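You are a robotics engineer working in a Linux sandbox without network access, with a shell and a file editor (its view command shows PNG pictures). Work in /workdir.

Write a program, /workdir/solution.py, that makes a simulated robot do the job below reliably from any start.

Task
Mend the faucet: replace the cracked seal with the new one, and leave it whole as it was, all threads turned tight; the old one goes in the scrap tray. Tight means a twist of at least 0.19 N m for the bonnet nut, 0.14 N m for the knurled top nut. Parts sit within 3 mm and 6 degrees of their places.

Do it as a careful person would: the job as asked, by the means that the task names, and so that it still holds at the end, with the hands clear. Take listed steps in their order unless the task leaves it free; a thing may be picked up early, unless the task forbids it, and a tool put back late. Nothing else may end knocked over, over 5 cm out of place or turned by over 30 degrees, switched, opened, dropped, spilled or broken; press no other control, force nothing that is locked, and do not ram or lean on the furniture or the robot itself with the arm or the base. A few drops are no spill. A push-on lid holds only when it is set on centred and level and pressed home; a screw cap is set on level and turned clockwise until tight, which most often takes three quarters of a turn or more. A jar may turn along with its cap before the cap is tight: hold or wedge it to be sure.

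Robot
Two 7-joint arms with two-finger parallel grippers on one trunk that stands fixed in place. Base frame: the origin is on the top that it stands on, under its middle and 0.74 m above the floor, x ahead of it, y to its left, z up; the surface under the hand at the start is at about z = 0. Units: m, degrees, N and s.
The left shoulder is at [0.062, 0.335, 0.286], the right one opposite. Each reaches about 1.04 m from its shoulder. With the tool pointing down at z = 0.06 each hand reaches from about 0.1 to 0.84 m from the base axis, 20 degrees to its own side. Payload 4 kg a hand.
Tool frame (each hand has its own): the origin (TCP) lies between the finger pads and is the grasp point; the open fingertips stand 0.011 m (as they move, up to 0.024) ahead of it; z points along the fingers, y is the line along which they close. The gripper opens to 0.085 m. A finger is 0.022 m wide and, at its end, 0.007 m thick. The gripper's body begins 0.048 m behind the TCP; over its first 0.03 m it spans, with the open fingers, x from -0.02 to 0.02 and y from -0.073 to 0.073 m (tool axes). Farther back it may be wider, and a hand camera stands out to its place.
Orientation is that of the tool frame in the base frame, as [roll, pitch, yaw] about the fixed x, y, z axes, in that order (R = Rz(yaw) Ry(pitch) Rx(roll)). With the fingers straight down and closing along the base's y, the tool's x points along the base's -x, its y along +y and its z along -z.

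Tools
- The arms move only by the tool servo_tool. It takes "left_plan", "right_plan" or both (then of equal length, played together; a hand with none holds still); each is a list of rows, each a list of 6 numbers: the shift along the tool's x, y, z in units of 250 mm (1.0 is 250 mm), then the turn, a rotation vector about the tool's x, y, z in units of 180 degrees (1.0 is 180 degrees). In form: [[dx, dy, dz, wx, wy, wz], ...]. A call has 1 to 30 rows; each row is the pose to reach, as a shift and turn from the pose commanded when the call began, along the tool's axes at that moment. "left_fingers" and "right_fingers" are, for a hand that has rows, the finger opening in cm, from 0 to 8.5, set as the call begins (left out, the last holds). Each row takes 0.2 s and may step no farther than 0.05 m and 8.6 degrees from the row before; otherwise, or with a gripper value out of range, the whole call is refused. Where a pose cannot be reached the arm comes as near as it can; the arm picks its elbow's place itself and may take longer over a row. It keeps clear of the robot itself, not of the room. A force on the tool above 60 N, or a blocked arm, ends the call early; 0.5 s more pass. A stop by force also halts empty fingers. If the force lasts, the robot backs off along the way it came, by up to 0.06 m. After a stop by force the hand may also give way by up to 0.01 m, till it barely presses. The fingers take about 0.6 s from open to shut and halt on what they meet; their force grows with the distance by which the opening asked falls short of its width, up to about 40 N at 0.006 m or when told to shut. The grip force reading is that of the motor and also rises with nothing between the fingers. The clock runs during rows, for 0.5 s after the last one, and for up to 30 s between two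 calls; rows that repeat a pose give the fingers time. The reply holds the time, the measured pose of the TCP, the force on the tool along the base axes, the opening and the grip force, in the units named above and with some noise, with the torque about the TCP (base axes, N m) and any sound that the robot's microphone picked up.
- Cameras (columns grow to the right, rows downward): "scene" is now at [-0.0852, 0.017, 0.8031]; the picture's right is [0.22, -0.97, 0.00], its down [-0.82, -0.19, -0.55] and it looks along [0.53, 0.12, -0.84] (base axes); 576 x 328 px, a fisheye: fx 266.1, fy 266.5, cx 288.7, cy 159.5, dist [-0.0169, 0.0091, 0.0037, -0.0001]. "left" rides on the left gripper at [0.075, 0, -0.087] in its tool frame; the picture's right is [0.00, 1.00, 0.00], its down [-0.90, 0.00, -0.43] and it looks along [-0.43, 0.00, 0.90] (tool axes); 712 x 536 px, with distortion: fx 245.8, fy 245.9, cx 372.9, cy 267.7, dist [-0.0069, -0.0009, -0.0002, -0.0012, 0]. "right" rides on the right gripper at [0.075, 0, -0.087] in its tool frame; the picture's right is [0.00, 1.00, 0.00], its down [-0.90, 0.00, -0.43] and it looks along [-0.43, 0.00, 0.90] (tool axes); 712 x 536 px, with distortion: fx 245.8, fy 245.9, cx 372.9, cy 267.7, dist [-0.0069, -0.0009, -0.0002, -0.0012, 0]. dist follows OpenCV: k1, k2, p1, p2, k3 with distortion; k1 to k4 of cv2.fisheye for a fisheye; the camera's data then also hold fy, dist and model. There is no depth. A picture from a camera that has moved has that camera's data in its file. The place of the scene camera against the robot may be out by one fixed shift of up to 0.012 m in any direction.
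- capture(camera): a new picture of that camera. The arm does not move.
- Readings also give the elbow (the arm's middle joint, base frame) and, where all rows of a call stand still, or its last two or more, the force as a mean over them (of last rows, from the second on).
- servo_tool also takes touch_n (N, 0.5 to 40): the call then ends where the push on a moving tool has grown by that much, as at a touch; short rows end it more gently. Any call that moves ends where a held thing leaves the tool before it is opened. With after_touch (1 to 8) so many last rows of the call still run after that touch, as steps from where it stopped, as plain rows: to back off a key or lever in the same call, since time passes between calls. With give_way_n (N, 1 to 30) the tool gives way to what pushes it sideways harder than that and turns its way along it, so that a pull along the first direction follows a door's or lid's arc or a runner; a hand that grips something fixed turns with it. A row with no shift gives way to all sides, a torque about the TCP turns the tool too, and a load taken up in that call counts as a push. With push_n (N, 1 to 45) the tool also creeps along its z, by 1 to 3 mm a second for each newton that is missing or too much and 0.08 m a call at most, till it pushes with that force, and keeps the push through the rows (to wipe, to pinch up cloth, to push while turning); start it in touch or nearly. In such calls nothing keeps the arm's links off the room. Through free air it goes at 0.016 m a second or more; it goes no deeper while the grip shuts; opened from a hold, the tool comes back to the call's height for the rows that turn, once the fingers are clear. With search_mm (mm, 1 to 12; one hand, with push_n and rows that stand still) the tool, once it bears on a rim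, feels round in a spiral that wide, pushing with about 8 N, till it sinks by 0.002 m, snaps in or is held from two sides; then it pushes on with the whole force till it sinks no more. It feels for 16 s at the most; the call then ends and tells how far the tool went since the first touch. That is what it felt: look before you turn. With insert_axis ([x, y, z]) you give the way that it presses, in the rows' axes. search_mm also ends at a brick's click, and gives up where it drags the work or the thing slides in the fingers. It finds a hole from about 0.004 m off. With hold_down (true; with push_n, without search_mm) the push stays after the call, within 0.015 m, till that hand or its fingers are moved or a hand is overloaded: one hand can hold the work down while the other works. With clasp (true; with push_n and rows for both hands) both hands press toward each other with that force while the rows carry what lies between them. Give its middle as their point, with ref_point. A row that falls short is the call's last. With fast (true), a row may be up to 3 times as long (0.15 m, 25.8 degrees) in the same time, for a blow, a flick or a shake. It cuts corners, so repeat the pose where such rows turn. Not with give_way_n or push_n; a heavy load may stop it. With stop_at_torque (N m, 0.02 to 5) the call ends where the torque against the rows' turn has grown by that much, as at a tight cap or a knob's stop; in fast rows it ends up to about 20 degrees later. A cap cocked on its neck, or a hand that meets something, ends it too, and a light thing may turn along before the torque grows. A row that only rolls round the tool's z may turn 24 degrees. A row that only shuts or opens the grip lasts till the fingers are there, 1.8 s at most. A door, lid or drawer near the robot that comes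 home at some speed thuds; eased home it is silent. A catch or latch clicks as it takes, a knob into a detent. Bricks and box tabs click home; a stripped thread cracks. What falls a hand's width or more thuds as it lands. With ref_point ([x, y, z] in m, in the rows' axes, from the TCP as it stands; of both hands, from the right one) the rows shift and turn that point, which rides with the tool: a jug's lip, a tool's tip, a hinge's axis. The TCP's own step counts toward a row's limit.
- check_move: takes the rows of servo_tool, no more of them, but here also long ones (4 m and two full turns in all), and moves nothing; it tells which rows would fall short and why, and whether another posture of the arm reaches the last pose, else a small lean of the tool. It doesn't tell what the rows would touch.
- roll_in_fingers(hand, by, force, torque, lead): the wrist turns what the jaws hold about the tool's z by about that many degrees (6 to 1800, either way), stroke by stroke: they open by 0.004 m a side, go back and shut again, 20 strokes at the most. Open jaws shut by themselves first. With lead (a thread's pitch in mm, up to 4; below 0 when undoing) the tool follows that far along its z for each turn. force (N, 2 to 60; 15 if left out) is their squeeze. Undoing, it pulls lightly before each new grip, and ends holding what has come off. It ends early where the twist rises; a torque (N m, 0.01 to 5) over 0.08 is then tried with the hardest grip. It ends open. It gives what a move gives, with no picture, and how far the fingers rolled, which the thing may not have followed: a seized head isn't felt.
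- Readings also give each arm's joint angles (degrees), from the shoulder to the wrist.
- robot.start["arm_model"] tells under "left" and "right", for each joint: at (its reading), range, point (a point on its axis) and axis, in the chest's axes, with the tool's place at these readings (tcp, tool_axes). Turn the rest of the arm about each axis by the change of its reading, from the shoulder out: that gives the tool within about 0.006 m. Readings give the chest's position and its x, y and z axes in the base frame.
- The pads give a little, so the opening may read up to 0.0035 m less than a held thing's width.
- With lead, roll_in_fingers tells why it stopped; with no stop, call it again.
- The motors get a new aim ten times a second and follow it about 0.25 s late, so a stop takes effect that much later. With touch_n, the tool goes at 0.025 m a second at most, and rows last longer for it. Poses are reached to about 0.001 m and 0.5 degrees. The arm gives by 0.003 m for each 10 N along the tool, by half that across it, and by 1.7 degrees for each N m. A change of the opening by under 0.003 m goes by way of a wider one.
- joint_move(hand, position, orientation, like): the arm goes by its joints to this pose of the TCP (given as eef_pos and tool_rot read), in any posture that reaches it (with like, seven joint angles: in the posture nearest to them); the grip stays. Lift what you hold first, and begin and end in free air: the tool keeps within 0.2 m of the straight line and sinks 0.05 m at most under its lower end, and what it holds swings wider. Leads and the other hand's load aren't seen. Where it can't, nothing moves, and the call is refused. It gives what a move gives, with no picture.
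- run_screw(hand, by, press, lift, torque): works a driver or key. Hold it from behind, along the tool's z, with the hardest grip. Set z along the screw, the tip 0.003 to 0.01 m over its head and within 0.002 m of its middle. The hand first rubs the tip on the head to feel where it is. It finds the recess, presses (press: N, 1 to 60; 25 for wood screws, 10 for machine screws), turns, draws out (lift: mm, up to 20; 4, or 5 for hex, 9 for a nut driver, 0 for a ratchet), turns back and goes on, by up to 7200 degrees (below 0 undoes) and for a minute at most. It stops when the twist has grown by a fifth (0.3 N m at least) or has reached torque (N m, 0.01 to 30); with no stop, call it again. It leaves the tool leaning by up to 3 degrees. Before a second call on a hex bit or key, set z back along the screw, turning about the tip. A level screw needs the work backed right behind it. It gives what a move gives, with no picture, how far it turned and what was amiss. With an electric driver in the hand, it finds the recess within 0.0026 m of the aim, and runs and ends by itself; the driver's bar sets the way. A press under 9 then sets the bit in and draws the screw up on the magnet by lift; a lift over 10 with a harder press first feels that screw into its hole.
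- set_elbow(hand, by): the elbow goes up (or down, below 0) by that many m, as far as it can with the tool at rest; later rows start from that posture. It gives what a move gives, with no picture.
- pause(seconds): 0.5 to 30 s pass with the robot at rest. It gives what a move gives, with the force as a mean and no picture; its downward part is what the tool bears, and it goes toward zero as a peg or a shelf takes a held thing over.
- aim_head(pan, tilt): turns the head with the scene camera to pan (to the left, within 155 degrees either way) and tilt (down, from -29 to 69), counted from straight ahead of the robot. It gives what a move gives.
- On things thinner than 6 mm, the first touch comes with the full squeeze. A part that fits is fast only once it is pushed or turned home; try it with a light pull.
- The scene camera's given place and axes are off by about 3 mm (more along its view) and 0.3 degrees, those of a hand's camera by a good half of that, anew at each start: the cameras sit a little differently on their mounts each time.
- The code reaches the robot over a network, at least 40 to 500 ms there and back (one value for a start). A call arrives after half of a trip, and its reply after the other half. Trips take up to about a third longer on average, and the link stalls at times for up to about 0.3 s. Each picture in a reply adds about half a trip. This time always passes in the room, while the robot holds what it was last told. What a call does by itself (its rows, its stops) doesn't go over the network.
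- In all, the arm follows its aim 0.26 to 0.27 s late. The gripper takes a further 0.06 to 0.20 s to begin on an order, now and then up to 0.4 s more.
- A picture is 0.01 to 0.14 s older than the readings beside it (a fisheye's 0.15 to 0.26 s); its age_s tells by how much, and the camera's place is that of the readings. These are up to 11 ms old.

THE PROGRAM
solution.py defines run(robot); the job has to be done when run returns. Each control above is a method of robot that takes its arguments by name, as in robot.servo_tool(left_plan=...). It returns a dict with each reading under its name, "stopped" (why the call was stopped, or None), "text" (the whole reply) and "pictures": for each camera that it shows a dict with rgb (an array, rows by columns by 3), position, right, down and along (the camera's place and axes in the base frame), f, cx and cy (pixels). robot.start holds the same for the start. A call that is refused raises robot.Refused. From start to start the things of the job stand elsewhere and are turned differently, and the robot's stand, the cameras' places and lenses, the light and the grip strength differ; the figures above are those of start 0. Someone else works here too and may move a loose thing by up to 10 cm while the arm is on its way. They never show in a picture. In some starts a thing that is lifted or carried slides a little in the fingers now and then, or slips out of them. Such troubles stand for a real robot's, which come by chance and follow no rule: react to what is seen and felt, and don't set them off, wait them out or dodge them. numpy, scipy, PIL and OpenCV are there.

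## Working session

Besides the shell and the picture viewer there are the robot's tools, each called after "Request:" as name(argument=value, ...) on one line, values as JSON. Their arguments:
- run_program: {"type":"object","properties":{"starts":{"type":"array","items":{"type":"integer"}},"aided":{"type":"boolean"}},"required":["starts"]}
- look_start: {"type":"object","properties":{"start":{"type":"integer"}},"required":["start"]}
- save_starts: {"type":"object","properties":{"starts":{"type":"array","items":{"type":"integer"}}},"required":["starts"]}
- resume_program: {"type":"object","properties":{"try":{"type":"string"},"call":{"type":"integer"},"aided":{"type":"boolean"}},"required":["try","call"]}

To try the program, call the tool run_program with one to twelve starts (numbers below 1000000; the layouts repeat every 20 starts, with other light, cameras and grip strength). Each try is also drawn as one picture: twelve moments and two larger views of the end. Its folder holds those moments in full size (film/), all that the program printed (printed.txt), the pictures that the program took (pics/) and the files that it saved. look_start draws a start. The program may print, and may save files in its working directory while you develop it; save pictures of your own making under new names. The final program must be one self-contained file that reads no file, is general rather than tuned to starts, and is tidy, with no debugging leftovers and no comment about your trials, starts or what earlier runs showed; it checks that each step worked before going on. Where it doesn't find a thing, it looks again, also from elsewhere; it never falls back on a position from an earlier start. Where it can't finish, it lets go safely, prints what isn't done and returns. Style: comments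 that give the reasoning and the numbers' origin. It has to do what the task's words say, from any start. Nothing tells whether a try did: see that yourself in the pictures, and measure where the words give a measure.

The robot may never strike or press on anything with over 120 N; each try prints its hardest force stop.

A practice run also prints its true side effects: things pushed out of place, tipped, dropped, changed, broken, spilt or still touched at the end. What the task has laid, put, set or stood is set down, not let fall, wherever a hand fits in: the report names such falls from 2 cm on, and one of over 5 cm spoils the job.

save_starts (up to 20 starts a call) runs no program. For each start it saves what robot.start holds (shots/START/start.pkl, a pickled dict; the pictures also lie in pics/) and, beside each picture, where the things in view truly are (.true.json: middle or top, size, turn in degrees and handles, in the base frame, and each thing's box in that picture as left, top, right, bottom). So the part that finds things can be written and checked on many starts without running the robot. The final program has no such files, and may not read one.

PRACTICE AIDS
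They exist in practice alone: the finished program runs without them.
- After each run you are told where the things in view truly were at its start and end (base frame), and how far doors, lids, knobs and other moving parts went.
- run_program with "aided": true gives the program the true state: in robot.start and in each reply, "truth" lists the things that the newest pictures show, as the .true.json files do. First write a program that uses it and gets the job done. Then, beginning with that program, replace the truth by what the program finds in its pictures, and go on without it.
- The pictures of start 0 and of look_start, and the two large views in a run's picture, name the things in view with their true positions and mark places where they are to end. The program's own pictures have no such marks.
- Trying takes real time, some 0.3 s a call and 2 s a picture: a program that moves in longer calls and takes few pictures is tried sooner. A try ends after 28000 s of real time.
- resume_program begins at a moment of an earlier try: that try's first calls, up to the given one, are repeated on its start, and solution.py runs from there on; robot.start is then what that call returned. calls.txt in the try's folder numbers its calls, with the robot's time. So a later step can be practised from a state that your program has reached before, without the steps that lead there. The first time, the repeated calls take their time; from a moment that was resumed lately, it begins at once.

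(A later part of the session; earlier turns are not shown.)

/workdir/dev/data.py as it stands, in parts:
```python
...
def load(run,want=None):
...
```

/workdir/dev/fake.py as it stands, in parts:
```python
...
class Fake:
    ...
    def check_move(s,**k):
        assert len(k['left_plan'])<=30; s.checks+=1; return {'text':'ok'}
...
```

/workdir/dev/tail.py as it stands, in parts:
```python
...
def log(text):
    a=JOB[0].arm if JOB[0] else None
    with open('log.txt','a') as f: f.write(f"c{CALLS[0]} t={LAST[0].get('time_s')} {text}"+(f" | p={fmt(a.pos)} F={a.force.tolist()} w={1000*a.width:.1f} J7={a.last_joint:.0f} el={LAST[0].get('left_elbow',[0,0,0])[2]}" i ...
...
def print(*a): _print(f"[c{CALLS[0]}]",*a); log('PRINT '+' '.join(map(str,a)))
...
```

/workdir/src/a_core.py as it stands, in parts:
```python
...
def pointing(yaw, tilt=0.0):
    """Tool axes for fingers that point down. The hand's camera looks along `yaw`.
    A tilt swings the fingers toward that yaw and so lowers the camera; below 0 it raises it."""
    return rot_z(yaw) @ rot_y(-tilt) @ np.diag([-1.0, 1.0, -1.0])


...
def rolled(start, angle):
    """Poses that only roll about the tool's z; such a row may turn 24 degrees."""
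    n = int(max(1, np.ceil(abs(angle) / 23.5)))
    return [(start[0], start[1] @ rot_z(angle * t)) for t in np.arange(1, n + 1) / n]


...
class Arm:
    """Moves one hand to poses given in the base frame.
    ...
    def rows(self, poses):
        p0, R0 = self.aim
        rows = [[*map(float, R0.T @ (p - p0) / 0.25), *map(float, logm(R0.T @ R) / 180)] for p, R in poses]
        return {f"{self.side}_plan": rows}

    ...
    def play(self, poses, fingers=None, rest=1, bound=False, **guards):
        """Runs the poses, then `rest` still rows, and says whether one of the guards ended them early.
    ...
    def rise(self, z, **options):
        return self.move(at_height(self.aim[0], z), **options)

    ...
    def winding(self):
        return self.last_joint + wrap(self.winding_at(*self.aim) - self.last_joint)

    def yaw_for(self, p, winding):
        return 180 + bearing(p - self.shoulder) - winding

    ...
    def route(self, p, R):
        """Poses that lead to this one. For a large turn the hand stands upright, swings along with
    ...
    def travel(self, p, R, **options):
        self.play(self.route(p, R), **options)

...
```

```bash
cd /workdir; cat > dev/lg.sh <<'EOF'
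#!/bin/bash
# lg.sh run from to [cols] [pattern]
awk -v a=$2 -v b=$3 '{c=substr($1,2)+0} c>=a && c<=b' /workdir/runs/$1/log.txt | grep -E "${5:-.}" | sed 's/ t=[0-9.]*//; s/left hand//g; s/, /,/g; s/  */ /g; s/play<//; s/ F=[^ ]*//; s/ el=.*//' | cut -c1-${4:-200}
EOF
dev/lg.sh 017_start28 0 135 230; tail -1 runs/017_start28/log.txt
```

```text
c4 !! set_elbow relax<clear_view<survey right hand out of reach,approached as far as the arm can: row 1
c8 !! set_elbow relax<clear_view<survey out of reach,approached as far as the arm can: row 1
c10 PIC 1 overview<survey | p=[329.3,329.9,420.0] w=85.1 J7=12
c10 < find_board [500.0,0.0,0.0] 0.6 = ([592.3,65.0,0.0] [x1.7 sl0]) SC 1.17 | p=[329.3,329.9,420.0] w=85.1 J7=12
c12 PIC 2 look<survey | p=[591.1,65.9,299.2] w=85.1 J7=-97
c12 < find_board [592.3,65.0,0.0] 0.15 = ([589.1,63.2,0.0] [x-0.1 sl0]) SC 0.98 | p=[591.1,65.9,299.2] w=85.1 J7=-97
c14 PIC 3 look<survey | p=[549.8,63.5,190.9] w=85.1 J7=-141
c16 PIC 4 look<survey | p=[549.6,62.2,189.8] w=85.1 J7=-63
c18 PIC 5 look<survey | p=[549.7,63.0,189.9] w=85.1 J7=18
c20 PIC 6 look<survey | p=[549.9,62.8,190.2] w=85.1 J7=100
c20 < find_tray [548.8,60.7,0.0] 0.6 = True SC 1.14([819.1,60.3,0.0] [x-179.4 sl0]) | p=[549.9,62.8,190.2] w=85.1 J7=100
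c25 < grip top nut 90.61 = None ([549.9,60.6,120.0] [x90.8 sl0]) lean 0 yaw 91 work True | p=[549.9,60.4,145.3] w=24.2 J7=29
c27 < let_go = ([549.9,60.6,120.0] [x90.8 sl0]) | p=[549.4,59.8,179.1] w=32.7 J7=30
c28 !! check_move reaches<choose<grip<feel_axis<survey would fall short: row 4,5,6 (row 4: joint 6,7 at its end (1 is at the shoulder); short by 0.001 m and 4.0 degrees; another posture of the arm reaches the last pose)
c34 < grip top nut 0.6689 = None ([550.2,60.6,120.0] [x75.7 sl0]) lean 0 yaw 76 work True | p=[549.6,58.6,146.3] w=23.5 J7=42
c36 < let_go = ([550.2,60.6,120.0] [x75.7 sl0]) | p=[549.4,58.7,178.9] w=32.6 J7=44
c36 < feel_axis = None axis [550.2,60.7,0.0] hd 180.17 | p=[549.4,58.7,178.9] w=32.6 J7=44
c36 < find new seal [550.2,60.7,0.0] 0.5 = (1.293 ([510.2,-38.4,0.0] [x-52.6 sl0])) SC 0.64 1.14 1.29 1.31 0.35 0.36 ERR [0.2,0.6,0.0] true [0.51,-0.039,0.005] yaw 64.0 tilt 0 | p=[549.4,58.7,178.9] w=32.6 J7=44
c36 > remove top nut | p=[549.4,58.7,178.9] w=32.6 J7=44
c37 !! check_move reaches<choose<grip<fetch<remove would fall short: row 4,5,6 (row 4: joint 6,7 at its end (1 is at the shoulder); short by 0.0 m and 5.0 degrees; another posture of the arm reaches the last pose)
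c43 < grip top nut 0.6762 = None ([550.1,60.7,120.0] [x75.7 sl0]) lean 0 yaw 76 work True | p=[549.9,60.3,148.4] w=23.7 J7=43
c43 > unscrew top nut | p=[549.9,60.3,148.4] w=23.7 J7=43
c59 < thread_holds = False | p=[549.8,60.8,157.6] w=24.1 J7=-112
c64 PIC 7 look<is_bare<park<stow<remove ERR [0.5,-0.3,-0.7] true [0.46,0.151,0.169] yaw -13.0 tilt 0 | p=[460.3,151.1,188.2] w=24.1 J7=-99
c64 < is_bare = True | p=[460.3,151.1,188.2] w=24.1 J7=-99
c64 > set_down Plan(([460.2,150.7,0.0] [x-59.3 sl0]) hand yaw -59 lean 0 back 0.0) | p=[460.3,151.1,188.2] w=24.1 J7=-99
c69 < let_go = ([459.7,150.3,-1.1] [x-59.3 sl0]) | p=[458.4,151.2,58.8] w=32.9 J7=-90
c69 > remove lever | p=[458.4,151.2,58.8] w=32.9 J7=-90
c70 !! check_move reaches<choose<grip<fetch<remove would fall short: row 5,6,7 (row 5: joint 6,7 at its end (1 is at the shoulder); short by 0.001 m and 78.0 degrees; another posture of the arm reaches the last pose)
c76 < grip lever 270.2 = None ([549.8,60.7,103.0] [x-90.0 sl0]) lean 0 yaw -90 work True | p=[549.8,61.6,129.3] w=23.2 J7=-84
c81 PIC 8 look<is_bare<park<stow<remove ERR [0.1,-0.7,0.5] true [0.386,0.147,0.171] yaw 30.0 tilt 2 | p=[401.7,119.7,189.4] w=23.2 J7=9
c81 < is_bare = True | p=[401.7,119.7,189.4] w=23.2 J7=9
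c81 > set_down Plan(([400.2,120.7,0.0] [x120.2 sl0]) hand yaw 120 lean 0 back 0.0) | p=[401.7,119.7,189.4] w=23.2 J7=9
c86 < let_go = ([401.1,120.6,0.1] [x120.3 sl0]) | p=[401.3,120.0,58.1] w=32.4 J7=-0
c86 > remove dome | p=[401.3,120.0,58.1] w=32.4 J7=-0
c92 < grip dome 270.2 = None ([551.0,60.7,86.0] [x-90.0 sl0]) lean 0 yaw -90 work True | p=[551.0,59.6,111.0] w=48.0 J7=-78
c97 PIC 9 look<is_bare<park<stow<remove ERR [-0.6,-0.2,0.0] true [0.412,-0.013,0.174] yaw 180.0 tilt 0 | p=[411.4,-14.3,190.5] w=48.0 J7=-88
c97 < is_bare = True | p=[411.4,-14.3,190.5] w=48.0 J7=-88
c97 > set_down Plan(([415.2,-14.3,0.0] [x-89.9 sl0]) hand yaw -90 lean 0 back 0.0) | p=[411.4,-14.3,190.5] w=48.0 J7=-88
c102 < let_go = ([416.2,-16.4,0.3] [x-90.0 sl0]) | p=[415.8,-17.8,57.6] w=56.8 J7=-83
c102 > remove bonnet nut | p=[415.8,-17.8,57.6] w=56.8 J7=-83
c103 !! check_move reaches<choose<grip<fetch<remove would fall short: row 5,6,7 (row 5: joint 6,7 at its end (1 is at the shoulder); short by 0.001 m and 76.0 degrees; another posture of the arm reaches the last pose)
c104 !! check_move reaches<choose<grip<fetch<remove would fall short: row 5,6,7,8 (row 5: joint 6,7 at its end (1 is at the shoulder); short by 0.001 m and 71.0 degrees; another posture of the arm reaches the last pose)
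c105 !! check_move reaches<choose<grip<fetch<remove would fall short: row 5,6,7,8 (row 5: joint 6,7 at its end (1 is at the shoulder); short by 0.0 m and 65.0 degrees; another posture of the arm reaches the last pose)
c106 !! check_move reaches<choose<grip<fetch<remove would fall short: row 5,6,7,8 (row 5: joint 6,7 at its end (1 is at the shoulder); short by 0.001 m and 77.0 degrees; another posture of the arm reaches the last pose)
c107 !! check_move reaches<choose<grip<fetch<remove would fall short: row 5,6,7 (row 5: joint 6,7 at its end (1 is at the shoulder); short by 0.001 m and 76.0 degrees; another posture of the arm reaches the last pose)
c108 !! check_move reaches<choose<grip<fetch<remove would fall short: row 5,6,7,8 (row 5: joint 6,7 at its end (1 is at the shoulder); short by 0.001 m and 71.0 degrees; another posture of the arm reaches the last pose)
c109 !! check_move reaches<choose<grip<fetch<remove would fall short: row 5,6,7,8 (row 5: joint 6,7 at its end (1 is at the shoulder); short by 0.0 m and 65.0 degrees; another posture of the arm reaches the last pose)
c110 !! check_move reaches<choose<grip<fetch<remove would fall short: row 5,6,7,8 (row 5: joint 6,7 at its end (1 is at the shoulder); short by 0.001 m and 77.0 degrees; another posture of the arm reaches the last pose)
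c110 PRINT take off the bonnet nut: the hand has no room at it | p=[415.8,-17.8,57.6] w=56.8 J7=-83
c110 > regroup bonnet nut | p=[415.8,-17.8,57.6] w=56.8 J7=-83
c115 !! set_elbow relax<regroup out of reach,approached as far as the arm can: row 1
c115 > remove bonnet nut | p=[416.3,-17.6,189.5] w=66.0 J7=-8
c120 < grip bonnet nut 0.6762 = None ([550.2,60.1,64.5] [x0.9 sl0]) lean 0 yaw 1 work True | p=[551.0,60.2,90.6] w=49.8 J7=109
c120 > unscrew bonnet nut | p=[551.0,60.2,90.6] w=49.8 J7=109
c134 < thread_holds = True | p=[549.7,60.2,98.8] w=49.9 J7=-114
c633 t=1282.3 END cpu 55 | p=[551.4, 162.3, 282.2] F=[-0.2, -0.2, 0.1] w=85.3 J7=-2 el=0.6492
```

```bash
cd /workdir; python3 -c "
import pickle
s=pickle.load(open('shots/8/start.pkl','rb')); m=s['arm_model']['left']; print(m['range'],m['at'])"; sed -n 20,32p runs/017_start28/calls.txt | cut -c1-200; awk '{print $1,$3,$4,$(NF-1),$NF}' runs/017_start28/log.txt | grep el= | head -30 | tr '\n' ';'; sed -n '/def winding/,$p' old/src_016/a_core.py; grep -h "fall short" runs/016_*/log.txt | head -5 | cut -c1-250
```

```text
[[-175.0, 175.0], [-126.0, 126.0], [-175.0, 175.0], [2.0, 145.0], [-175.0, 175.0], [-117.0, 117.0], [-175.0, 175.0]] [-3.07, 12.81, -31.55, 85.63, 6.71, 83.46, 151.4]
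20 39.1 s capture
21 49.6 s check_move
22 52.4 s servo_tool
23 53.6 s servo_tool
24 55.6 s servo_tool
25 56.8 s servo_tool
26 57.8 s servo_tool
27 58.7 s servo_tool
28 58.8 s check_move
29 58.8 s check_move
30 59.8 s servo_tool
31 61.0 s servo_tool
32 62.1 s servo_tool
c10 PIC 1 J7=12 el=0.7026;c10 < find_board J7=12 el=0.7026;c12 PIC 2 J7=-97 el=0.595;c12 < find_board J7=-97 el=0.595;c14 PIC 3 J7=-141 el=0.6065;c16 PIC 4 J7=-63 el=0.589;c18 PIC 5 J7=18 el=0.558;c20 PIC 6 J7=100 el=0.5079;c20 < find_tray J7=100 el=0.5079;c25 < grip J7=29 el=0.5327;c27 < let_go J7=30 el=0.5479;c34 < grip J7=42 el=0.5238;c36 < let_go J7=44 el=0.5391;c36 < feel_axis J7=44 el=0.5391;c36 < find J7=44 el=0.5391;c36 > remove J7=44 el=0.5391;c43 < grip J7=43 el=0.5265;c43 > unscrew J7=43 el=0.5265;c59 < thread_holds J7=-112 el=0.5043;c64 PIC 7 J7=-99 el=0.5727;c64 < is_bare J7=-99 el=0.5727;c64 > set_down J7=-99 el=0.5727;c69 < let_go J7=-90 el=0.513;c69 > remove J7=-90 el=0.513;c76 < grip J7=-84 el=0.5145;c81 PIC 8 J7=9 el=0.6673;c81 < is_bare J7=9 el=0.6673;c81 > set_down J7=9 el=0.6673;c86 < let_go J7=-0 el=0.6216;c86 > remove J7=-0 el=0.6216;    def winding(self):
        """How far the wrist is rolled from its middle. With the elbow up, this is its last joint's angle;
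        by swinging the elbow the arm gets to about 220 degrees either way."""
        p, R = self.aim
        return self.last_joint + wrap(180 - yaw_of(R) + bearing(p - self.shoulder) - self.last_joint)

    def wind(self, winding):
        self.play(rolled(self.aim, winding - self.winding()))

    def drawn_in(self, p):
        """The point nearest to p, at its height, where the hand can stand upright."""
        outward = at_height(p - self.shoulder, 0)
        most = np.sqrt(WRIST_REACH[1] ** 2 - (p[2] + WRIST_BEHIND - self.shoulder[2]) ** 2)
        return p - outward * max(0, 1 - most / np.linalg.norm(outward))

    def route(self, p, yaw, tilt=0.0):
        """Poses that lead to this one. For a large turn the hand stands upright, swings along with
        the arm, and rolls at the goal, the way round that keeps the wrist within its range."""
        p0, R0 = self.aim
        turn, R = wrap(yaw - yaw_of(R0)), pointing(yaw, tilt)
        swing = wrap(bearing(p - self.shoulder) - bearing(p0 - self.shoulder))
        goal = self.winding() + swing - turn
        if abs(turn) < 45 and abs(goal) < 195:
            return straight(self.aim, p, R)
        poses = straight(self.aim, self.drawn_in(p0), pointing(yaw_of(R0)))
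        poses += straight(poses[-1], self.drawn_in(p), pointing(yaw_of(R0) + swing))
        poses += rolled(poses[-1], (goal if abs(goal) < 185 else wrap(goal)) - self.winding())
        return poses + straight(poses[-1], p, R)

    def reaches(self, p, yaw, tilt, via):
        """Whether the arm gets to p by coming down from the height `via`."""
        R, above = pointing(yaw, tilt), at_height(p, via)
        spans = [np.linalg.norm(q - WRIST_BEHIND * R[:, 2] - self.shoulder) for q in (above, p)]
        if min(spans) < WRIST_REACH[0] or max(spans) > WRIST_REACH[1]:
            return False
        poses = self.route(above, yaw, tilt)[2::3] + [(above, R), (p, R)]
        return "fall short" not in self.robot.check_move(**self.plan(poses))["text"]

    def travel(self, p, yaw, tilt=0.0, **options):
        return self.play(self.route(p, yaw, tilt), **options)

    def lift_elbow(self):
        self.note(self.robot.set_elbow(hand=self.side, by=0.3))
c52 !! check_move left hand would fall short: row 5, 6, 7 (row 5: the arm would meet the robot's body; short by 0.0 m and 120.0 degrees; another posture of the arm reaches the last pose)
c127 !! check_move left hand would fall short: row 2, 5, 6, 7 (row 2: the arm would meet the robot's body; short by 0.03 m and 3.0 degrees; another posture of the arm reaches the last pose)
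c128 !! check_move left hand would fall short: row 2, 5, 6, 7 (row 2: the arm would meet the robot's body; short by 0.03 m and 3.0 degrees; another posture of the arm reaches the last pose)
c129 !! check_move left hand would fall short: row 2, 5 (row 2: the arm would meet the robot's body; short by 0.03 m and 3.0 degrees; another posture of the arm reaches the last pose)
c130 !! check_move left hand would fall short: row 2 (row 2: the arm would meet the robot's body; short by 0.03 m and 3.0 degrees; another posture of the arm reaches the last pose)
```

```bash
cd /workdir; cat src/a_core.py > solution.py; cat >> solution.py <<'EOF'

def run(robot):
    s=dict(robot.start); s.setdefault('arm_model',{'left':{'point':[0,[0.062,0.335,0.0]]}}); 
    class R:
        start=s
        def __getattr__(self,n):
            def f(**k):
                r=getattr(robot,n)(**k)
                if 'left_joint angles' in r: L[0]=r
                return r
            return f
    L=[s]; a=Arm(R(),'left')
    def show(t): print(t,L[0]['left_joint angles'],L[0]['left_elbow'],round(a.winding()),L[0].get('time_s'),[l for l in L[0].get('text','').split('\n') if 'reach' in l])
    show('start')
    p=np.array([0.55,0.06,0.19])
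    def chk(w,k):
        Rr=pointing(a.yaw_for(p,w)); ps=a.route(p,Rr); ps=ps[k-1::k]+[(p,Rr)]
        print('  chk',w,k,len(ps),robot.check_move(**a.rows(ps))['text'][:260].replace('\n',' | '))
    for k in(1,2,3): chk(150,k)
    chk(100,3); chk(60,3)
    a.rise(0.19); show('up')
    for k in(1,3): chk(150,k)
    for w in (0,75,150,150,0,-150,-150,150,-150,150,0,0,0):
        try: a.travel(p,pointing(a.yaw_for(p,w)))
        except Mishap as m: print(m)
        show(w)
EOF
```

```text
(no output)
```

Request:
resume_program(try="017_start28", call=102, aided=true)

```text
start 28: the program ran to its end; ended at 272 s after 21 calls; force stops 0; side effects: none; picture: runs/018_start28/film.png
truly, at the start (base frame, m): new seal middle [0.51, -0.039, 0.005], turned 64.0 degrees; swivel spout middle [0.481, 0.06, 0.055], turned -180.0 degrees; glide ring middle [0.549, 0.06, 0.059], turned -180.0 degrees; dome trim middle [0.55, 0.06, 0.094], turned -180.0 degrees; faucet lever middle [0.55, 0.03, 0.111], turned -180.0 degrees; bonnet nut middle [0.55, 0.06, 0.079], turned -180.0 degrees; knurled top nut middle [0.55, 0.06, 0.129], turned -180.0 degrees; cracked seal middle [0.55, 0.06, 0.014], turned -180.0 degrees; scrap tray top [0.82, 0.06, 0.004], turned -180.0 degrees; faucet leaflet middle [0.546, -0.291, 0.133], turned 163.0 degrees
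truly, at the end (base frame, m): new seal middle [0.51, -0.039, 0.005], turned 64.0 degrees; swivel spout middle [0.481, 0.06, 0.055], turned -180.0 degrees; glide ring middle [0.549, 0.06, 0.059], turned -180.0 degrees; dome trim middle [0.416, -0.017, 0.009], turned -180.0 degrees; faucet lever middle [0.386, 0.145, 0.008], turned 30.0 degrees; bonnet nut middle [0.55, 0.06, 0.079], turned -180.0 degrees; knurled top nut middle [0.46, 0.15, 0.009], turned -14.0 degrees; cracked seal middle [0.55, 0.06, 0.014], turned -180.0 degrees; scrap tray top [0.82, 0.06, 0.004], turned -180.0 degrees; scrap tray middle [0.82, 0.06, 0.013], turned -180.0 degrees; faucet leaflet middle [0.546, -0.291, 0.133], turned 163.0 degrees
start [83.0, 65.4, 76.0, 96.3, -66.4, 74.7, -83.0] [0.1167, -0.0495, 0.455] -135 229.6 []
  chk 150 1 21 left hand would fall short: row 15, 16, 17, 18, 19 (row 15: joint 6, 7 at its end (1 is at the shoulder); short by 0.0 m and 77.0 degrees; another posture of the arm reaches the last pose)
  chk 150 2 11 left hand would fall short: row 8, 9, 10 (row 8: joint 6, 7 at its end (1 is at the shoulder); short by 0.0 m and 54.0 degrees; another posture of the arm reaches the last pose)
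  chk 150 3 7 left hand would fall short: row 5, 6, 7 (row 5: joint 6, 7 at its end (1 is at the shoulder); short by 0.001 m and 76.0 degrees; another posture of the arm reaches the last pose)
  chk 100 3 6 left hand would fall short: row 5, 6 (row 5: joint 6, 7 at its end (1 is at the shoulder); short by 0.001 m and 62.0 degrees; another posture of the arm reaches the last pose)
  chk 60 3 6 every row is in reach
up [84.5, 55.1, 84.9, 87.4, -55.1, 87.4, -89.6] [0.1047, -0.0185, 0.5204] -135 231.3 []
  chk 150 1 20 left hand would fall short: row 14, 15, 16, 17, 18 (row 14: joint 6, 7 at its end (1 is at the shoulder); short by 0.0 m and 76.0 degrees; another posture of the arm reaches the last pose)
  chk 150 3 7 left hand would fall short: row 5, 6 (row 5: joint 6, 7 at its end (1 is at the shoulder); short by 0.001 m and 53.0 degrees; another posture of the arm reaches the last pose)
0 [18.6, 40.8, -19.5, 71.7, 13.7, 69.5, -9.3] [0.3209, 0.2477, 0.6081] 0 235.0 []
75 [10.4, 44.1, -36.8, 71.4, 26.0, 72.4, 57.3] [0.3481, 0.284, 0.5968] 75 237.8 []
150 [4.3, 49.9, -53.9, 70.5, 39.5, 78.1, 124.0] [0.3781, 0.3133, 0.5634] 150 240.6 []
150 [4.1, 49.8, -53.9, 70.6, 39.5, 78.1, 124.0] [0.3767, 0.3165, 0.562] 150 241.6 []
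0 [58.5, 50.9, 64.4, 73.0, -44.9, 82.2, 31.6] [0.2407, 0.0536, 0.5491] 0 244.8 []
-150 [63.2, 63.9, 90.4, 74.0, -65.1, 97.1, -107.9] [0.2421, -0.0016, 0.4627] -150 248.7 []
-150 [63.0, 63.9, 90.3, 73.8, -65.1, 97.2, -107.9] [0.2441, -0.0004, 0.4673] -150 249.7 []
150 [-0.1, 56.1, -68.8, 70.6, 51.0, 84.2, 117.3] [0.4045, 0.3416, 0.5228] 150 255.2 []
-150 [60.5, 54.3, 72.1, 73.3, -50.7, 86.0, -115.3] [0.2378, 0.0323, 0.5276] -150 260.9 []
150 [0.1, 56.1, -68.7, 70.5, 51.1, 84.3, 117.1] [0.4072, 0.3367, 0.5265] 150 266.6 []
0 [53.5, 45.6, 50.0, 73.1, -34.4, 76.4, 24.7] [0.2449, 0.0899, 0.5777] 0 269.8 []
0 [53.5, 45.6, 49.9, 73.1, -34.3, 76.4, 24.8] [0.2449, 0.0899, 0.5777] 0 270.8 []
0 [53.5, 45.6, 49.9, 73.1, -34.3, 76.4, 24.8] [0.2449, 0.0899, 0.5777] 0 271.8 []
```

```bash
cd /workdir; cat runs/017_*/log.txt | grep "fall short" | sed 's/.*(row [0-9]*: //; s/short by [^;]*;//; s/(1 is at the shoulder)//' | sort | uniq -c; dev/lg.sh 017_start43 160 170 260; dev/lg.sh 017_start20 280 312 260; dev/lg.sh 017_start22 0 600 260 "fall short" | grep -v "7 at its end" | head
```

```text
      8 joint 3, 7 at its end ;  another posture of the arm reaches the last pose)
      1 joint 4 at its end ;  another posture of the arm reaches the last pose)
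      1 joint 4, 6 at its end ;  another posture of the arm reaches the last pose)
    103 joint 6, 7 at its end ;  another posture of the arm reaches the last pose)
     50 joint 7 at its end ;  another posture of the arm reaches the last pose)
     14 the arm would meet the other arm;  another posture of the arm reaches the last pose)
      1 the arm would meet the robot's body;  another posture of the arm reaches the last pose)
c161 < let_go = ([425.9,60.3,-0.2] [x-60.2 sl0]) | p=[423.2,64.6,59.1] w=54.3 J7=-29
c161 > remove spout | p=[423.2,64.6,59.1] w=54.3 J7=-29
c162 !! check_move reaches<choose<serving<remove would fall short: row 8,9,10 (row 8: joint 7 at its end (1 is at the shoulder); short by 0.007 m and 84.0 degrees; another posture of the arm reaches the last pose)
c162 > give_up | p=[423.2,64.6,59.1] w=54.3 J7=-29
c162 > regroup None | p=[423.2,64.6,59.1] w=54.3 J7=-29
c167 !! set_elbow relax<regroup<give_up out of reach,approached as far as the arm can: row 1
c168 PRINT Stopped,as the hand has no way to bring the spout to its place. Not done: take off the spout; put the cracked seal in the tray; put on the new seal; put on the spout; put on the glide ring; put on the bonnet nut; put on the dome; put on the lever; p
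c168 END cpu 34 | p=[424.1,64.3,190.3] w=62.4 J7=-4
c280 < let_go = ([500.3,60.1,19.2] [x-178.1 sl0]) | p=[443.7,60.4,85.1] w=28.4 J7=-73
c280 > install glide ring | p=[443.7,60.4,85.1] w=28.4 J7=-73
c286 PIC 20 look<confirm<confirm<grip<fetch | p=[444.2,-88.2,99.8] w=63.7 J7=-50
c286 < confirm glide ring SC 0.99 off [-0.6,-0.4,0.0] ERR [-0.5,-1.0,-0.5] true [0.44,-0.09,0.006] yaw 169.0 tilt 0 | p=[444.2,-88.2,99.8] w=63.7 J7=-50
c289 PRINT put on the glide ring: the fingers do not get round it | p=[443.9,-89.2,25.7] w=0.1 J7=-47
c289 > regroup glide ring | p=[443.9,-89.2,25.7] w=0.1 J7=-47
c294 !! set_elbow relax<regroup out of reach,approached as far as the arm can: row 1
c294 > install glide ring | p=[443.6,-88.9,190.4] w=63.3 J7=-5
c295 > search glide ring | p=[443.6,-88.9,190.4] w=63.3 J7=-5
c297 PIC 21 look<views<search<grip<fetch | p=[440.2,-90.1,190.0] w=85.4 J7=-95
c299 PIC 22 look<views<search<grip<fetch | p=[440.3,-89.7,189.8] w=85.4 J7=-19
c301 PIC 23 look<views<search<grip<fetch | p=[439.2,-90.9,189.1] w=85.4 J7=89
c301 < find glide ring [440.1,-90.6,0.0] 0.247 = (1.17 ([386.1,-109.4,0.0] [x85.5 sl0])) SC 0.76 0.99 1.17 1.23 0.83 0.85 ERR [1.1,-0.4,-0.5] true [0.385,-0.109,0.006] yaw 169.0 tilt 0 | p=[439.2,-90.9,189.1] w=85.4 J7=89
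c306 < grip glide ring -90.14 = None ([386.1,-109.3,-0.0] [x-15.1 sl0]) lean 38 yaw -15 work True | p=[381.9,-108.2,26.8] w=46.7 J7=44
c308 !! check_move reaches<choose<install would fall short: row 7,8 (row 7: joint 6,7 at its end (1 is at the shoulder); short by 0.001 m and 44.0 degrees; another posture of the arm reaches the last pose)
c309 !! check_move reaches<choose<install would fall short: row 7,8,9,10 (row 7: joint 7 at its end (1 is at the shoulder); short by 0.001 m and 52.0 degrees; another posture of the arm reaches the last pose)
c310 !! check_move reaches<choose<install would fall short: row 6,7,8,9,10 (row 6: joint 7 at its end (1 is at the shoulder); short by 0.0 m and 104.0 degrees; another posture of the arm reaches the last pose)
c311 !! check_move reaches<choose<install would fall short: row 6,7,8 (row 6: joint 7 at its end (1 is at the shoulder); short by 0.001 m and 104.0 degrees; another posture of the arm reaches the last pose)
c311 PRINT put on the glide ring: the hand has no room at the post | p=[381.7,-108.2,61.8] w=46.7 J7=48
c311 > regroup glide ring | p=[381.7,-108.2,61.8] w=46.7 J7=48
c149 !! check_move reaches<choose<serving<remove would fall short: row 7,8,9 (row 7: the arm would meet the robot's body; short by 0.0 m and 11.0 degrees; another posture of the arm reaches the last pose)
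c170 !! check_move reaches<choose<serving<scrap would fall short: row 3 (row 3: the arm would meet the other arm; short by 0.02 m and 5.0 degrees; another posture of the arm reaches the last pose)
c171 !! check_move reaches<choose<serving<scrap would fall short: row 3,4,5 (row 3: the arm would meet the other arm; short by 0.048 m and 12.0 degrees; another posture of the arm reaches the last pose)
c174 !! check_move reaches<choose<serving<scrap would fall short: row 4,5,6,7,8 (row 4: the arm would meet the other arm; short by 0.0 m and 9.0 degrees; another posture of the arm reaches the last pose)
c175 !! check_move reaches<choose<serving<scrap would fall short: row 5,6,7,8 (row 5: the arm would meet the other arm; short by 0.0 m and 65.0 degrees; another posture of the arm reaches the last pose)
c176 !! check_move reaches<choose<serving<scrap would fall short: row 4,5,6,7,8 (row 4: the arm would meet the other arm; short by 0.0 m and 5.0 degrees; another posture of the arm reaches the last pose)
c177 !! check_move reaches<choose<serving<scrap would fall short: row 4,5,6,7,8 (row 4: the arm would meet the other arm; short by 0.0 m and 18.0 degrees; another posture of the arm reaches the last pose)
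c178 !! check_move reaches<choose<serving<scrap would fall short: row 3 (row 3: the arm would meet the other arm; short by 0.02 m and 5.0 degrees; another posture of the arm reaches the last pose)
c179 !! check_move reaches<choose<serving<scrap would fall short: row 3,4,5 (row 3: the arm would meet the other arm; short by 0.048 m and 12.0 degrees; another posture of the arm reaches the last pose)
c181 !! check_move reaches<choose<serving<scrap would fall short: row 4,5,6 (row 4: the arm would meet the other arm; short by 0.0 m and 11.0 degrees; another posture of the arm reaches the last pose)
```

```bash
cd /workdir; P='^c[0-9]* (t=[0-9.]* [<>P]|!! servo)'; dev/lg.sh 017_start28 290 313 250 "$P"; dev/lg.sh 017_start28 525 576 200 "$P"; echo; dev/lg.sh 017_start35 115 140 250 "$P"; echo;  dev/lg.sh 017_start26 345 386 200 "$P"
```

```text
c291 PIC 21 look<confirm<confirm<grip<fetch | p=[655.5,118.1,100.1] w=39.2 J7=59
c291 < confirm spout SC 0.70 off [-1.0,0.9,0.0] ERR [-0.6,1.7,0.0] true [0.654,0.133,0.027] yaw 94.0 tilt 17 | p=[655.5,118.1,100.1] w=39.2 J7=59
c294 < grip spout -177.8 = None ([660.4,58.2,12.9] [x94.7 sl18]) lean 43 yaw 95 work True | p=[655.3,120.3,27.7] w=18.6 J7=63
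c301 PIC 22 look<slide<slide_on<install ERR [0.0,0.5,1.0] true [0.482,0.058,0.18] yaw -178.0 tilt 2 | p=[495.6,59.0,177.5] w=18.6 J7=-53
c301 < slide spout ([550.6,60.9,144.6] [x-177.9 sl0]) = 5.204e-18 | p=[495.6,59.0,177.5] w=18.6 J7=-53
c307 < feel_into [550.2,60.7,0.0] [x-177.8 sl0] 0.069 3.5 = None foot [548.2,60.9,67.5] taps 3 | p=[493.5,58.6,100.8] w=18.6 J7=-56
c311 PRINT put on the spout: it does not slide down to its seat | p=[493.4,58.4,88.2] w=18.6 J7=-57
c311 > regroup spout | p=[493.4,58.4,88.2] w=18.6 J7=-57
c313 > hang_on_peg Plan(([660.2,61.0,8.0] [x95.2 sl0]) hand yaw 95 lean 25 back 0.0) | p=[492.7,58.9,113.2] w=18.6 J7=-56
c528 < tighten top nut = False T -0.01 | p=[550.3,60.1,151.3] w=23.8 J7=-34
c530 !! servo_tool stroke<screw_in<install stopped in row 4 (): the torque grew by the amount asked; the commanded pose is now the measured one
c536 < tighten top nut = False T -0.02 | p=[550.0,61.1,151.0] w=23.9 J7=-84
c538 !! servo_tool stroke<screw_in<install stopped in row 11 (): the torque grew by the amount asked; the commanded pose is now the measured one
c544 < tighten top nut = False T 0.02 | p=[550.0,60.1,150.3] w=23.6 J7=24
c546 !! servo_tool stroke<screw_in<install stopped in row 8 (): the torque grew by the amount asked; the commanded pose is now the measured one
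c552 < tighten top nut = False T -0.04 | p=[551.4,59.7,149.6] w=23.5 J7=-20
c554 !! servo_tool stroke<screw_in<install stopped in row 1 (): the torque grew by the amount asked; the commanded pose is now the measured one
c560 < tighten top nut = False T -0.01 | p=[549.8,60.6,149.2] w=23.9 J7=-98
c562 !! servo_tool stroke<screw_in<install stopped in row 1 (): the torque grew by the amount asked; the commanded pose is now the measured one
c568 < tighten top nut = False T 0.01 | p=[549.7,60.6,149.2] w=23.0 J7=-92
c574 PRINT put on the top nut: it does not get tight | p=[549.6,60.2,147.1] w=23.7 J7=116
c574 > regroup top nut | p=[549.6,60.2,147.1] w=23.7 J7=116

c118 < grip bonnet nut 5.277 = None ([650.1,60.0,64.5] [x5.4 sl0]) lean 0 yaw 5 work True | p=[650.7,60.1,89.5] w=49.4 J7=128
c118 > unscrew bonnet nut | p=[650.7,60.1,89.5] w=49.4 J7=128
c132 < thread_holds = False | p=[649.6,60.4,98.1] w=48.5 J7=-124
c133 PRINT take off the bonnet nut: it is caught | p=[649.6,60.3,98.2] w=48.5 J7=-124
c133 > regroup bonnet nut | p=[649.6,60.3,98.2] w=48.5 J7=-124
c138 > remove bonnet nut | p=[649.2,59.5,190.8] w=66.0 J7=0

c348 < tighten bonnet nut = False T 0.04 | p=[599.8,110.0,97.1] w=49.7 J7=-95
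c354 !! servo_tool stroke<screw_in<install stopped in row 2 (): the torque grew by the amount asked; the commanded pose is now the measured one
c360 < tighten bonnet nut = False T -0.01 | p=[599.9,110.3,94.4] w=48.4 J7=-95
c362 !! servo_tool stroke<screw_in<install stopped in row 1 (): the torque grew by the amount asked; the commanded pose is now the measured one
c368 < tighten bonnet nut = False T -0.02 | p=[600.1,109.9,93.7] w=49.3 J7=-95
c370 !! servo_tool stroke<screw_in<install stopped in row 14 (): the torque grew by the amount asked; the commanded pose is now the measured one
c376 < tighten bonnet nut = False T 0.02 | p=[600.0,110.1,93.0] w=49.5 J7=88
c378 !! servo_tool stroke<screw_in<install stopped in row 9 (): the torque grew by the amount asked; the commanded pose is now the measured one
c384 < tighten bonnet nut = False T 0.0 | p=[600.8,109.9,91.4] w=48.3 J7=-14
c384 PRINT put on the bonnet nut: it does not get tight | p=[600.8,109.9,91.4] w=48.3 J7=-14
c384 > regroup bonnet nut | p=[600.8,109.9,91.4] w=48.3 J7=-14
```

```bash
cd /workdir; for r in 20 22 26 28 34; do echo "== $r: $(grep -E 'stroke<screw_in|tighten' runs/017_start$r/log.txt | sed -E 's/.*stopped in row ([0-9]+).*/r\1/; s/.*tighten (.).*= (.).* T ([-0-9.]*).*/\1\2\3/' | tr '\n' ' ')"; done; for r in 016_start43 016_start27 016_start31 016_start32 016_start38; do grep -E " stroke [0-9]" runs/$r/log.txt | sed -E 's/.*stroke ([0-9]) (.).*/\1\2/' | tr '\n' ' '; echo; done; grep -E "^c30[1-9]|^c31[01]" runs/017_start28/log.txt | cut -c1-330
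```

```text
== 20: r9 bT0.53 
== 22: r9 bT1.09 
== 26: r2 bF-0.01 r2 bF-0.02 r4 bF0.02 r1 bF0.01 r9 bF0.01 r2 bF0.04 r2 bF-0.01 r1 bF-0.02 r14 bF0.02 r9 bF0.0 r9 bT0.97 
== 28: r9 bT0.81 r1 tF0.0 r6 tF-0.02 r8 tF-0.01 r4 tF-0.02 r11 tF0.02 r8 tF-0.04 r1 tF-0.01 r1 tF0.01 r9 tT0.35 
== 34: r12 bF0.01 r2 bF0.02 r2 bF0.01 r4 bF0.05 r1 bF-0.02 r8 bF0.01 r1 bF0.06 r1 bF0.05 r16 bF0.01 r9 bT0.46 
0N 1N 2N 3N 4N 5s 0N 1N 2N 3N 4N 5s 
0o 
0N 1N 2N 3N 4N 5s 


c301 t=571.7 PIC 22 look<slide<slide_on<install ERR [0.0, 0.5, 1.0] true [0.482, 0.058, 0.18] yaw -178.0 tilt 2 | p=[495.6, 59.0, 177.5] F=[-0.9, -0.5, -1.6] w=18.6 J7=-53 el=0.6642
c301 t=571.7 < slide spout ([550.6, 60.9, 144.6] [x-177.9 sl0]) = 5.204e-18 | p=[495.6, 59.0, 177.5] F=[-0.9, -0.5, -1.6] w=18.6 J7=-53 el=0.6642
c307 t=584.3 < feel_into [550.2, 60.7, 0.0] [x-177.8 sl0] 0.069 3.5 = None foot [548.2, 60.9, 67.5] taps 3 | p=[493.5, 58.6, 100.8] F=[0.1, -1.5, -2.7] w=18.6 J7=-56 el=0.6322
c311 t=588.9 PRINT put on the spout: it does not slide down to its seat | p=[493.4, 58.4, 88.2] F=[0.9, -0.1, -0.2] w=18.6 J7=-57 el=0.6254
c311 t=588.9 > regroup spout | p=[493.4, 58.4, 88.2] F=[0.9, -0.1, -0.2] w=18.6 J7=-57 el=0.6254
```

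```bash
cd /workdir; grep -h "thread_holds" runs/017_*/log.txt | sed -E 's/ t=[^ ]*//; s/ w=.*//; s/< thread_holds//' | awk '{printf "%s%s", $0, (NR%2?" || ":"\n")}'; echo; grep -ihE "sound|thud|crack|click" runs/017_*/log.txt | grep -v "cracked seal" | sed -E 's/^c[0-9]* //' | cut -c1-200 | sort | uniq -c | sort -rn | head
cat src/a_core.py > solution.py; cat >> solution.py <<'EOF'

def run(robot):
    a=Arm(robot,'left'); p=np.array([0.5,0.2,0.33]); a.rise(0.4); a.travel(p,pointing(a.yaw_for(p,0)))
    T=[];F=[]
    for k in range(12): a.play([a.aim],rest=0); T.append(a.torque[2]); F.append(a.force[2])
    print('sd',np.std(T).round(3),np.std(F).round(2),'mean',np.mean(T).round(3))
    for lim in(0.11,0.16):
        out=[]
        for k in range(4):
            a.play(rolled(a.aim,-150-a.winding()),rest=0)
            out.append(round(a.winding()) if a.play([a.aim]*3+rolled(a.aim,300),stop_at_torque=lim) else None)
        print(lim,out)
EOF
```

```text
c57   = True | p=[499.8, 60.6, 152.8] F=[0.8, 4.6, -7.7] || c60   = False | p=[499.7, 58.9, 157.5] F=[-0.5, 0.6, 0.6]
c137   = True | p=[500.3, 59.7, 98.2] F=[2.1, 0.6, -11.8] || c140   = False | p=[500.3, 59.3, 102.5] F=[0.5, 0.2, 0.0]
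c364   = True | p=[499.5, 58.6, 100.4] F=[1.5, -0.4, -9.5] || c57   = False | p=[159.4, 49.3, 156.6] F=[0.2, 0.3, -0.9]
c119   = True | p=[159.9, 50.2, 98.8] F=[4.9, -0.2, -10.3] || c122   = False | p=[159.0, 49.4, 102.3] F=[1.0, -0.9, -0.8]
c435   = True | p=[158.8, 49.5, 96.7] F=[1.9, -4.9, -10.8] || c57   = False | p=[599.6, 109.8, 156.5] F=[0.5, 0.4, 0.7]
c137   = True | p=[600.0, 109.9, 98.4] F=[1.8, -1.5, -8.6] || c140   = False | p=[599.7, 109.9, 103.4] F=[-0.1, -0.3, -1.2]
c300   = True | p=[600.1, 110.3, 98.0] F=[-0.7, -3.0, -7.3] || c409   = False | p=[599.3, 109.3, 102.3] F=[0.7, -0.1, -0.6]
c419   = True | p=[600.1, 110.2, 96.5] F=[1.3, -0.3, -12.4] || c59   = False | p=[549.8, 60.8, 157.6] F=[0.7, 0.1, -0.7]
c134   = True | p=[549.7, 60.2, 98.8] F=[2.1, -2.2, -7.7] || c137   = False | p=[550.7, 61.0, 102.8] F=[0.6, 0.3, 0.0]
c389   = True | p=[549.3, 58.9, 96.6] F=[-1.2, -3.2, -5.5] || c502   = True | p=[549.9, 60.0, 152.2] F=[-1.2, -1.1, -10.2]
c601   = False | p=[550.0, 60.0, 156.8] F=[0.8, 0.7, -1.0] || c611   = True | p=[549.9, 59.4, 152.1] F=[-0.4, -2.9, -7.2]
c57   = True | p=[499.6, 60.3, 152.3] F=[3.2, 1.6, -8.7] || c60   = False | p=[500.7, 59.7, 155.8] F=[-0.1, 0.0, 0.0]
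c57   = False | p=[549.9, 109.6, 157.3] F=[-0.6, -0.2, 0.5] || c137   = True | p=[549.8, 110.3, 98.2] F=[2.1, 1.8, -12.5]
c140   = False | p=[549.5, 110.1, 102.7] F=[-0.5, 0.9, -1.1] || c321   = True | p=[550.1, 110.2, 97.3] F=[2.6, 0.4, -10.3]
c418   = False | p=[549.6, 109.7, 102.5] F=[0.2, 0.5, -1.6] || c428   = True | p=[549.9, 110.1, 96.9] F=[2.9, -2.1, -7.1]
c57   = False | p=[650.1, 60.3, 156.8] F=[-0.4, -0.1, -0.3] || c132   = False | p=[649.6, 60.4, 98.1] F=[-4.6, -1.8, -1.9]
c157   = False | p=[650.6, 59.4, 101.0] F=[0.3, 0.3, -1.2] || c57   = False | p=[649.7, 60.4, 157.1] F=[-0.6, 0.1, -0.9]
c132   = True | p=[650.3, 59.8, 98.6] F=[2.0, -2.8, -5.8] || c135   = False | p=[650.6, 60.2, 102.4] F=[-1.2, -0.3, -1.0]
```

Request:
run_program(starts=[20,26,34], aided=true)

```text
start 20: the program ran to its end; ended at 101 s after 30 calls; force stops 0; side effects: none; picture: runs/019_start20/film.png
truly, at the start (base frame, m): new seal middle [0.381, 0.265, 0.005], turned 137.0 degrees; swivel spout middle [0.431, 0.06, 0.055], turned -180.0 degrees; glide ring middle [0.499, 0.06, 0.059], turned -180.0 degrees; dome trim middle [0.5, 0.06, 0.094], turned -180.0 degrees; faucet lever middle [0.5, 0.03, 0.111], turned -180.0 degrees; bonnet nut middle [0.5, 0.06, 0.079], turned -180.0 degrees; knurled top nut middle [0.5, 0.06, 0.129], turned -180.0 degrees; cracked seal middle [0.5, 0.06, 0.014], turned -180.0 degrees; scrap tray top [0.77, 0.06, 0.004], turned -180.0 degrees; faucet leaflet middle [0.591, -0.294, 0.133], turned -161.0 degrees
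truly, at the end (base frame, m): new seal middle [0.381, 0.265, 0.005], turned 137.0 degrees; swivel spout middle [0.431, 0.06, 0.055], turned -180.0 degrees; glide ring middle [0.499, 0.06, 0.059], turned -180.0 degrees; dome trim middle [0.5, 0.06, 0.094], turned -180.0 degrees; faucet lever middle [0.5, 0.03, 0.111], turned -180.0 degrees; bonnet nut middle [0.5, 0.06, 0.079], turned -180.0 degrees; knurled top nut middle [0.5, 0.06, 0.129], turned -180.0 degrees; cracked seal middle [0.5, 0.06, 0.014], turned -180.0 degrees; scrap tray top [0.77, 0.06, 0.004], turned -180.0 degrees; faucet leaflet middle [0.591, -0.294, 0.133], turned -161.0 degrees; scrap tray middle [0.77, 0.06, 0.013], turned -180.0 degrees
sd 0.026 0.38 mean -0.002
0.11 [None, None, None, None]
0.16 [None, None, None, None]

start 26: the program ran to its end; ended at 100 s after 30 calls; force stops 0; side effects: none; picture: runs/019_start26/film.png
truly, at the start (base frame, m): new seal middle [0.411, 0.207, 0.005], turned 175.0 degrees; swivel spout middle [0.531, 0.11, 0.055], turned -180.0 degrees; glide ring middle [0.599, 0.11, 0.059], turned -180.0 degrees; dome trim middle [0.6, 0.11, 0.094], turned 180.0 degrees; faucet lever middle [0.6, 0.08, 0.111], turned 180.0 degrees; bonnet nut middle [0.6, 0.11, 0.079], turned -180.0 degrees; knurled top nut middle [0.6, 0.11, 0.129], turned -180.0 degrees; cracked seal middle [0.6, 0.11, 0.014], turned 180.0 degrees; scrap tray top [0.87, 0.11, 0.004], turned -180.0 degrees
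truly, at the end (base frame, m): new seal middle [0.411, 0.207, 0.005], turned 175.0 degrees; swivel spout middle [0.531, 0.11, 0.055], turned -180.0 degrees; glide ring middle [0.599, 0.11, 0.059], turned -180.0 degrees; dome trim middle [0.6, 0.11, 0.094], turned 180.0 degrees; faucet lever middle [0.6, 0.08, 0.111], turned 180.0 degrees; bonnet nut middle [0.6, 0.11, 0.079], turned -180.0 degrees; knurled top nut middle [0.6, 0.11, 0.129], turned -180.0 degrees; cracked seal middle [0.6, 0.11, 0.014], turned 180.0 degrees; scrap tray top [0.87, 0.11, 0.004], turned -180.0 degrees
sd 0.018 0.4 mean 0.002
0.11 [None, None, None, None]
0.16 [None, None, None, None]

start 34: the program ran to its end; ended at 107 s after 30 calls; force stops 0; side effects: none; picture: runs/019_start34/film.png
truly, at the start (base frame, m): new seal middle [0.571, 0.309, 0.005], turned -97.0 degrees; swivel spout middle [0.481, 0.11, 0.055], turned -180.0 degrees; glide ring middle [0.549, 0.11, 0.059], turned -180.0 degrees; dome trim middle [0.55, 0.11, 0.094], turned 180.0 degrees; faucet lever middle [0.55, 0.08, 0.111], turned 180.0 degrees; bonnet nut middle [0.55, 0.11, 0.079], turned -180.0 degrees; knurled top nut middle [0.55, 0.11, 0.129], turned -180.0 degrees; cracked seal middle [0.55, 0.11, 0.014], turned 180.0 degrees; scrap tray top [0.82, 0.11, 0.004], turned -180.0 degrees; faucet leaflet middle [0.552, -0.257, 0.133], turned -165.0 degrees
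truly, at the end (base frame, m): new seal middle [0.571, 0.309, 0.005], turned -97.0 degrees; swivel spout middle [0.481, 0.11, 0.055], turned -180.0 degrees; glide ring middle [0.549, 0.11, 0.059], turned -180.0 degrees; dome trim middle [0.55, 0.11, 0.094], turned 180.0 degrees; faucet lever middle [0.55, 0.08, 0.111], turned 180.0 degrees; bonnet nut middle [0.55, 0.11, 0.079], turned -180.0 degrees; knurled top nut middle [0.55, 0.11, 0.129], turned -180.0 degrees; cracked seal middle [0.55, 0.11, 0.014], turned 180.0 degrees; scrap tray top [0.82, 0.11, 0.004], turned -180.0 degrees; faucet leaflet middle [0.552, -0.257, 0.133], turned -165.0 degrees
sd 0.022 0.56 mean 0.001
0.11 [None, None, None, None]
0.16 [None, None, None, None]
```

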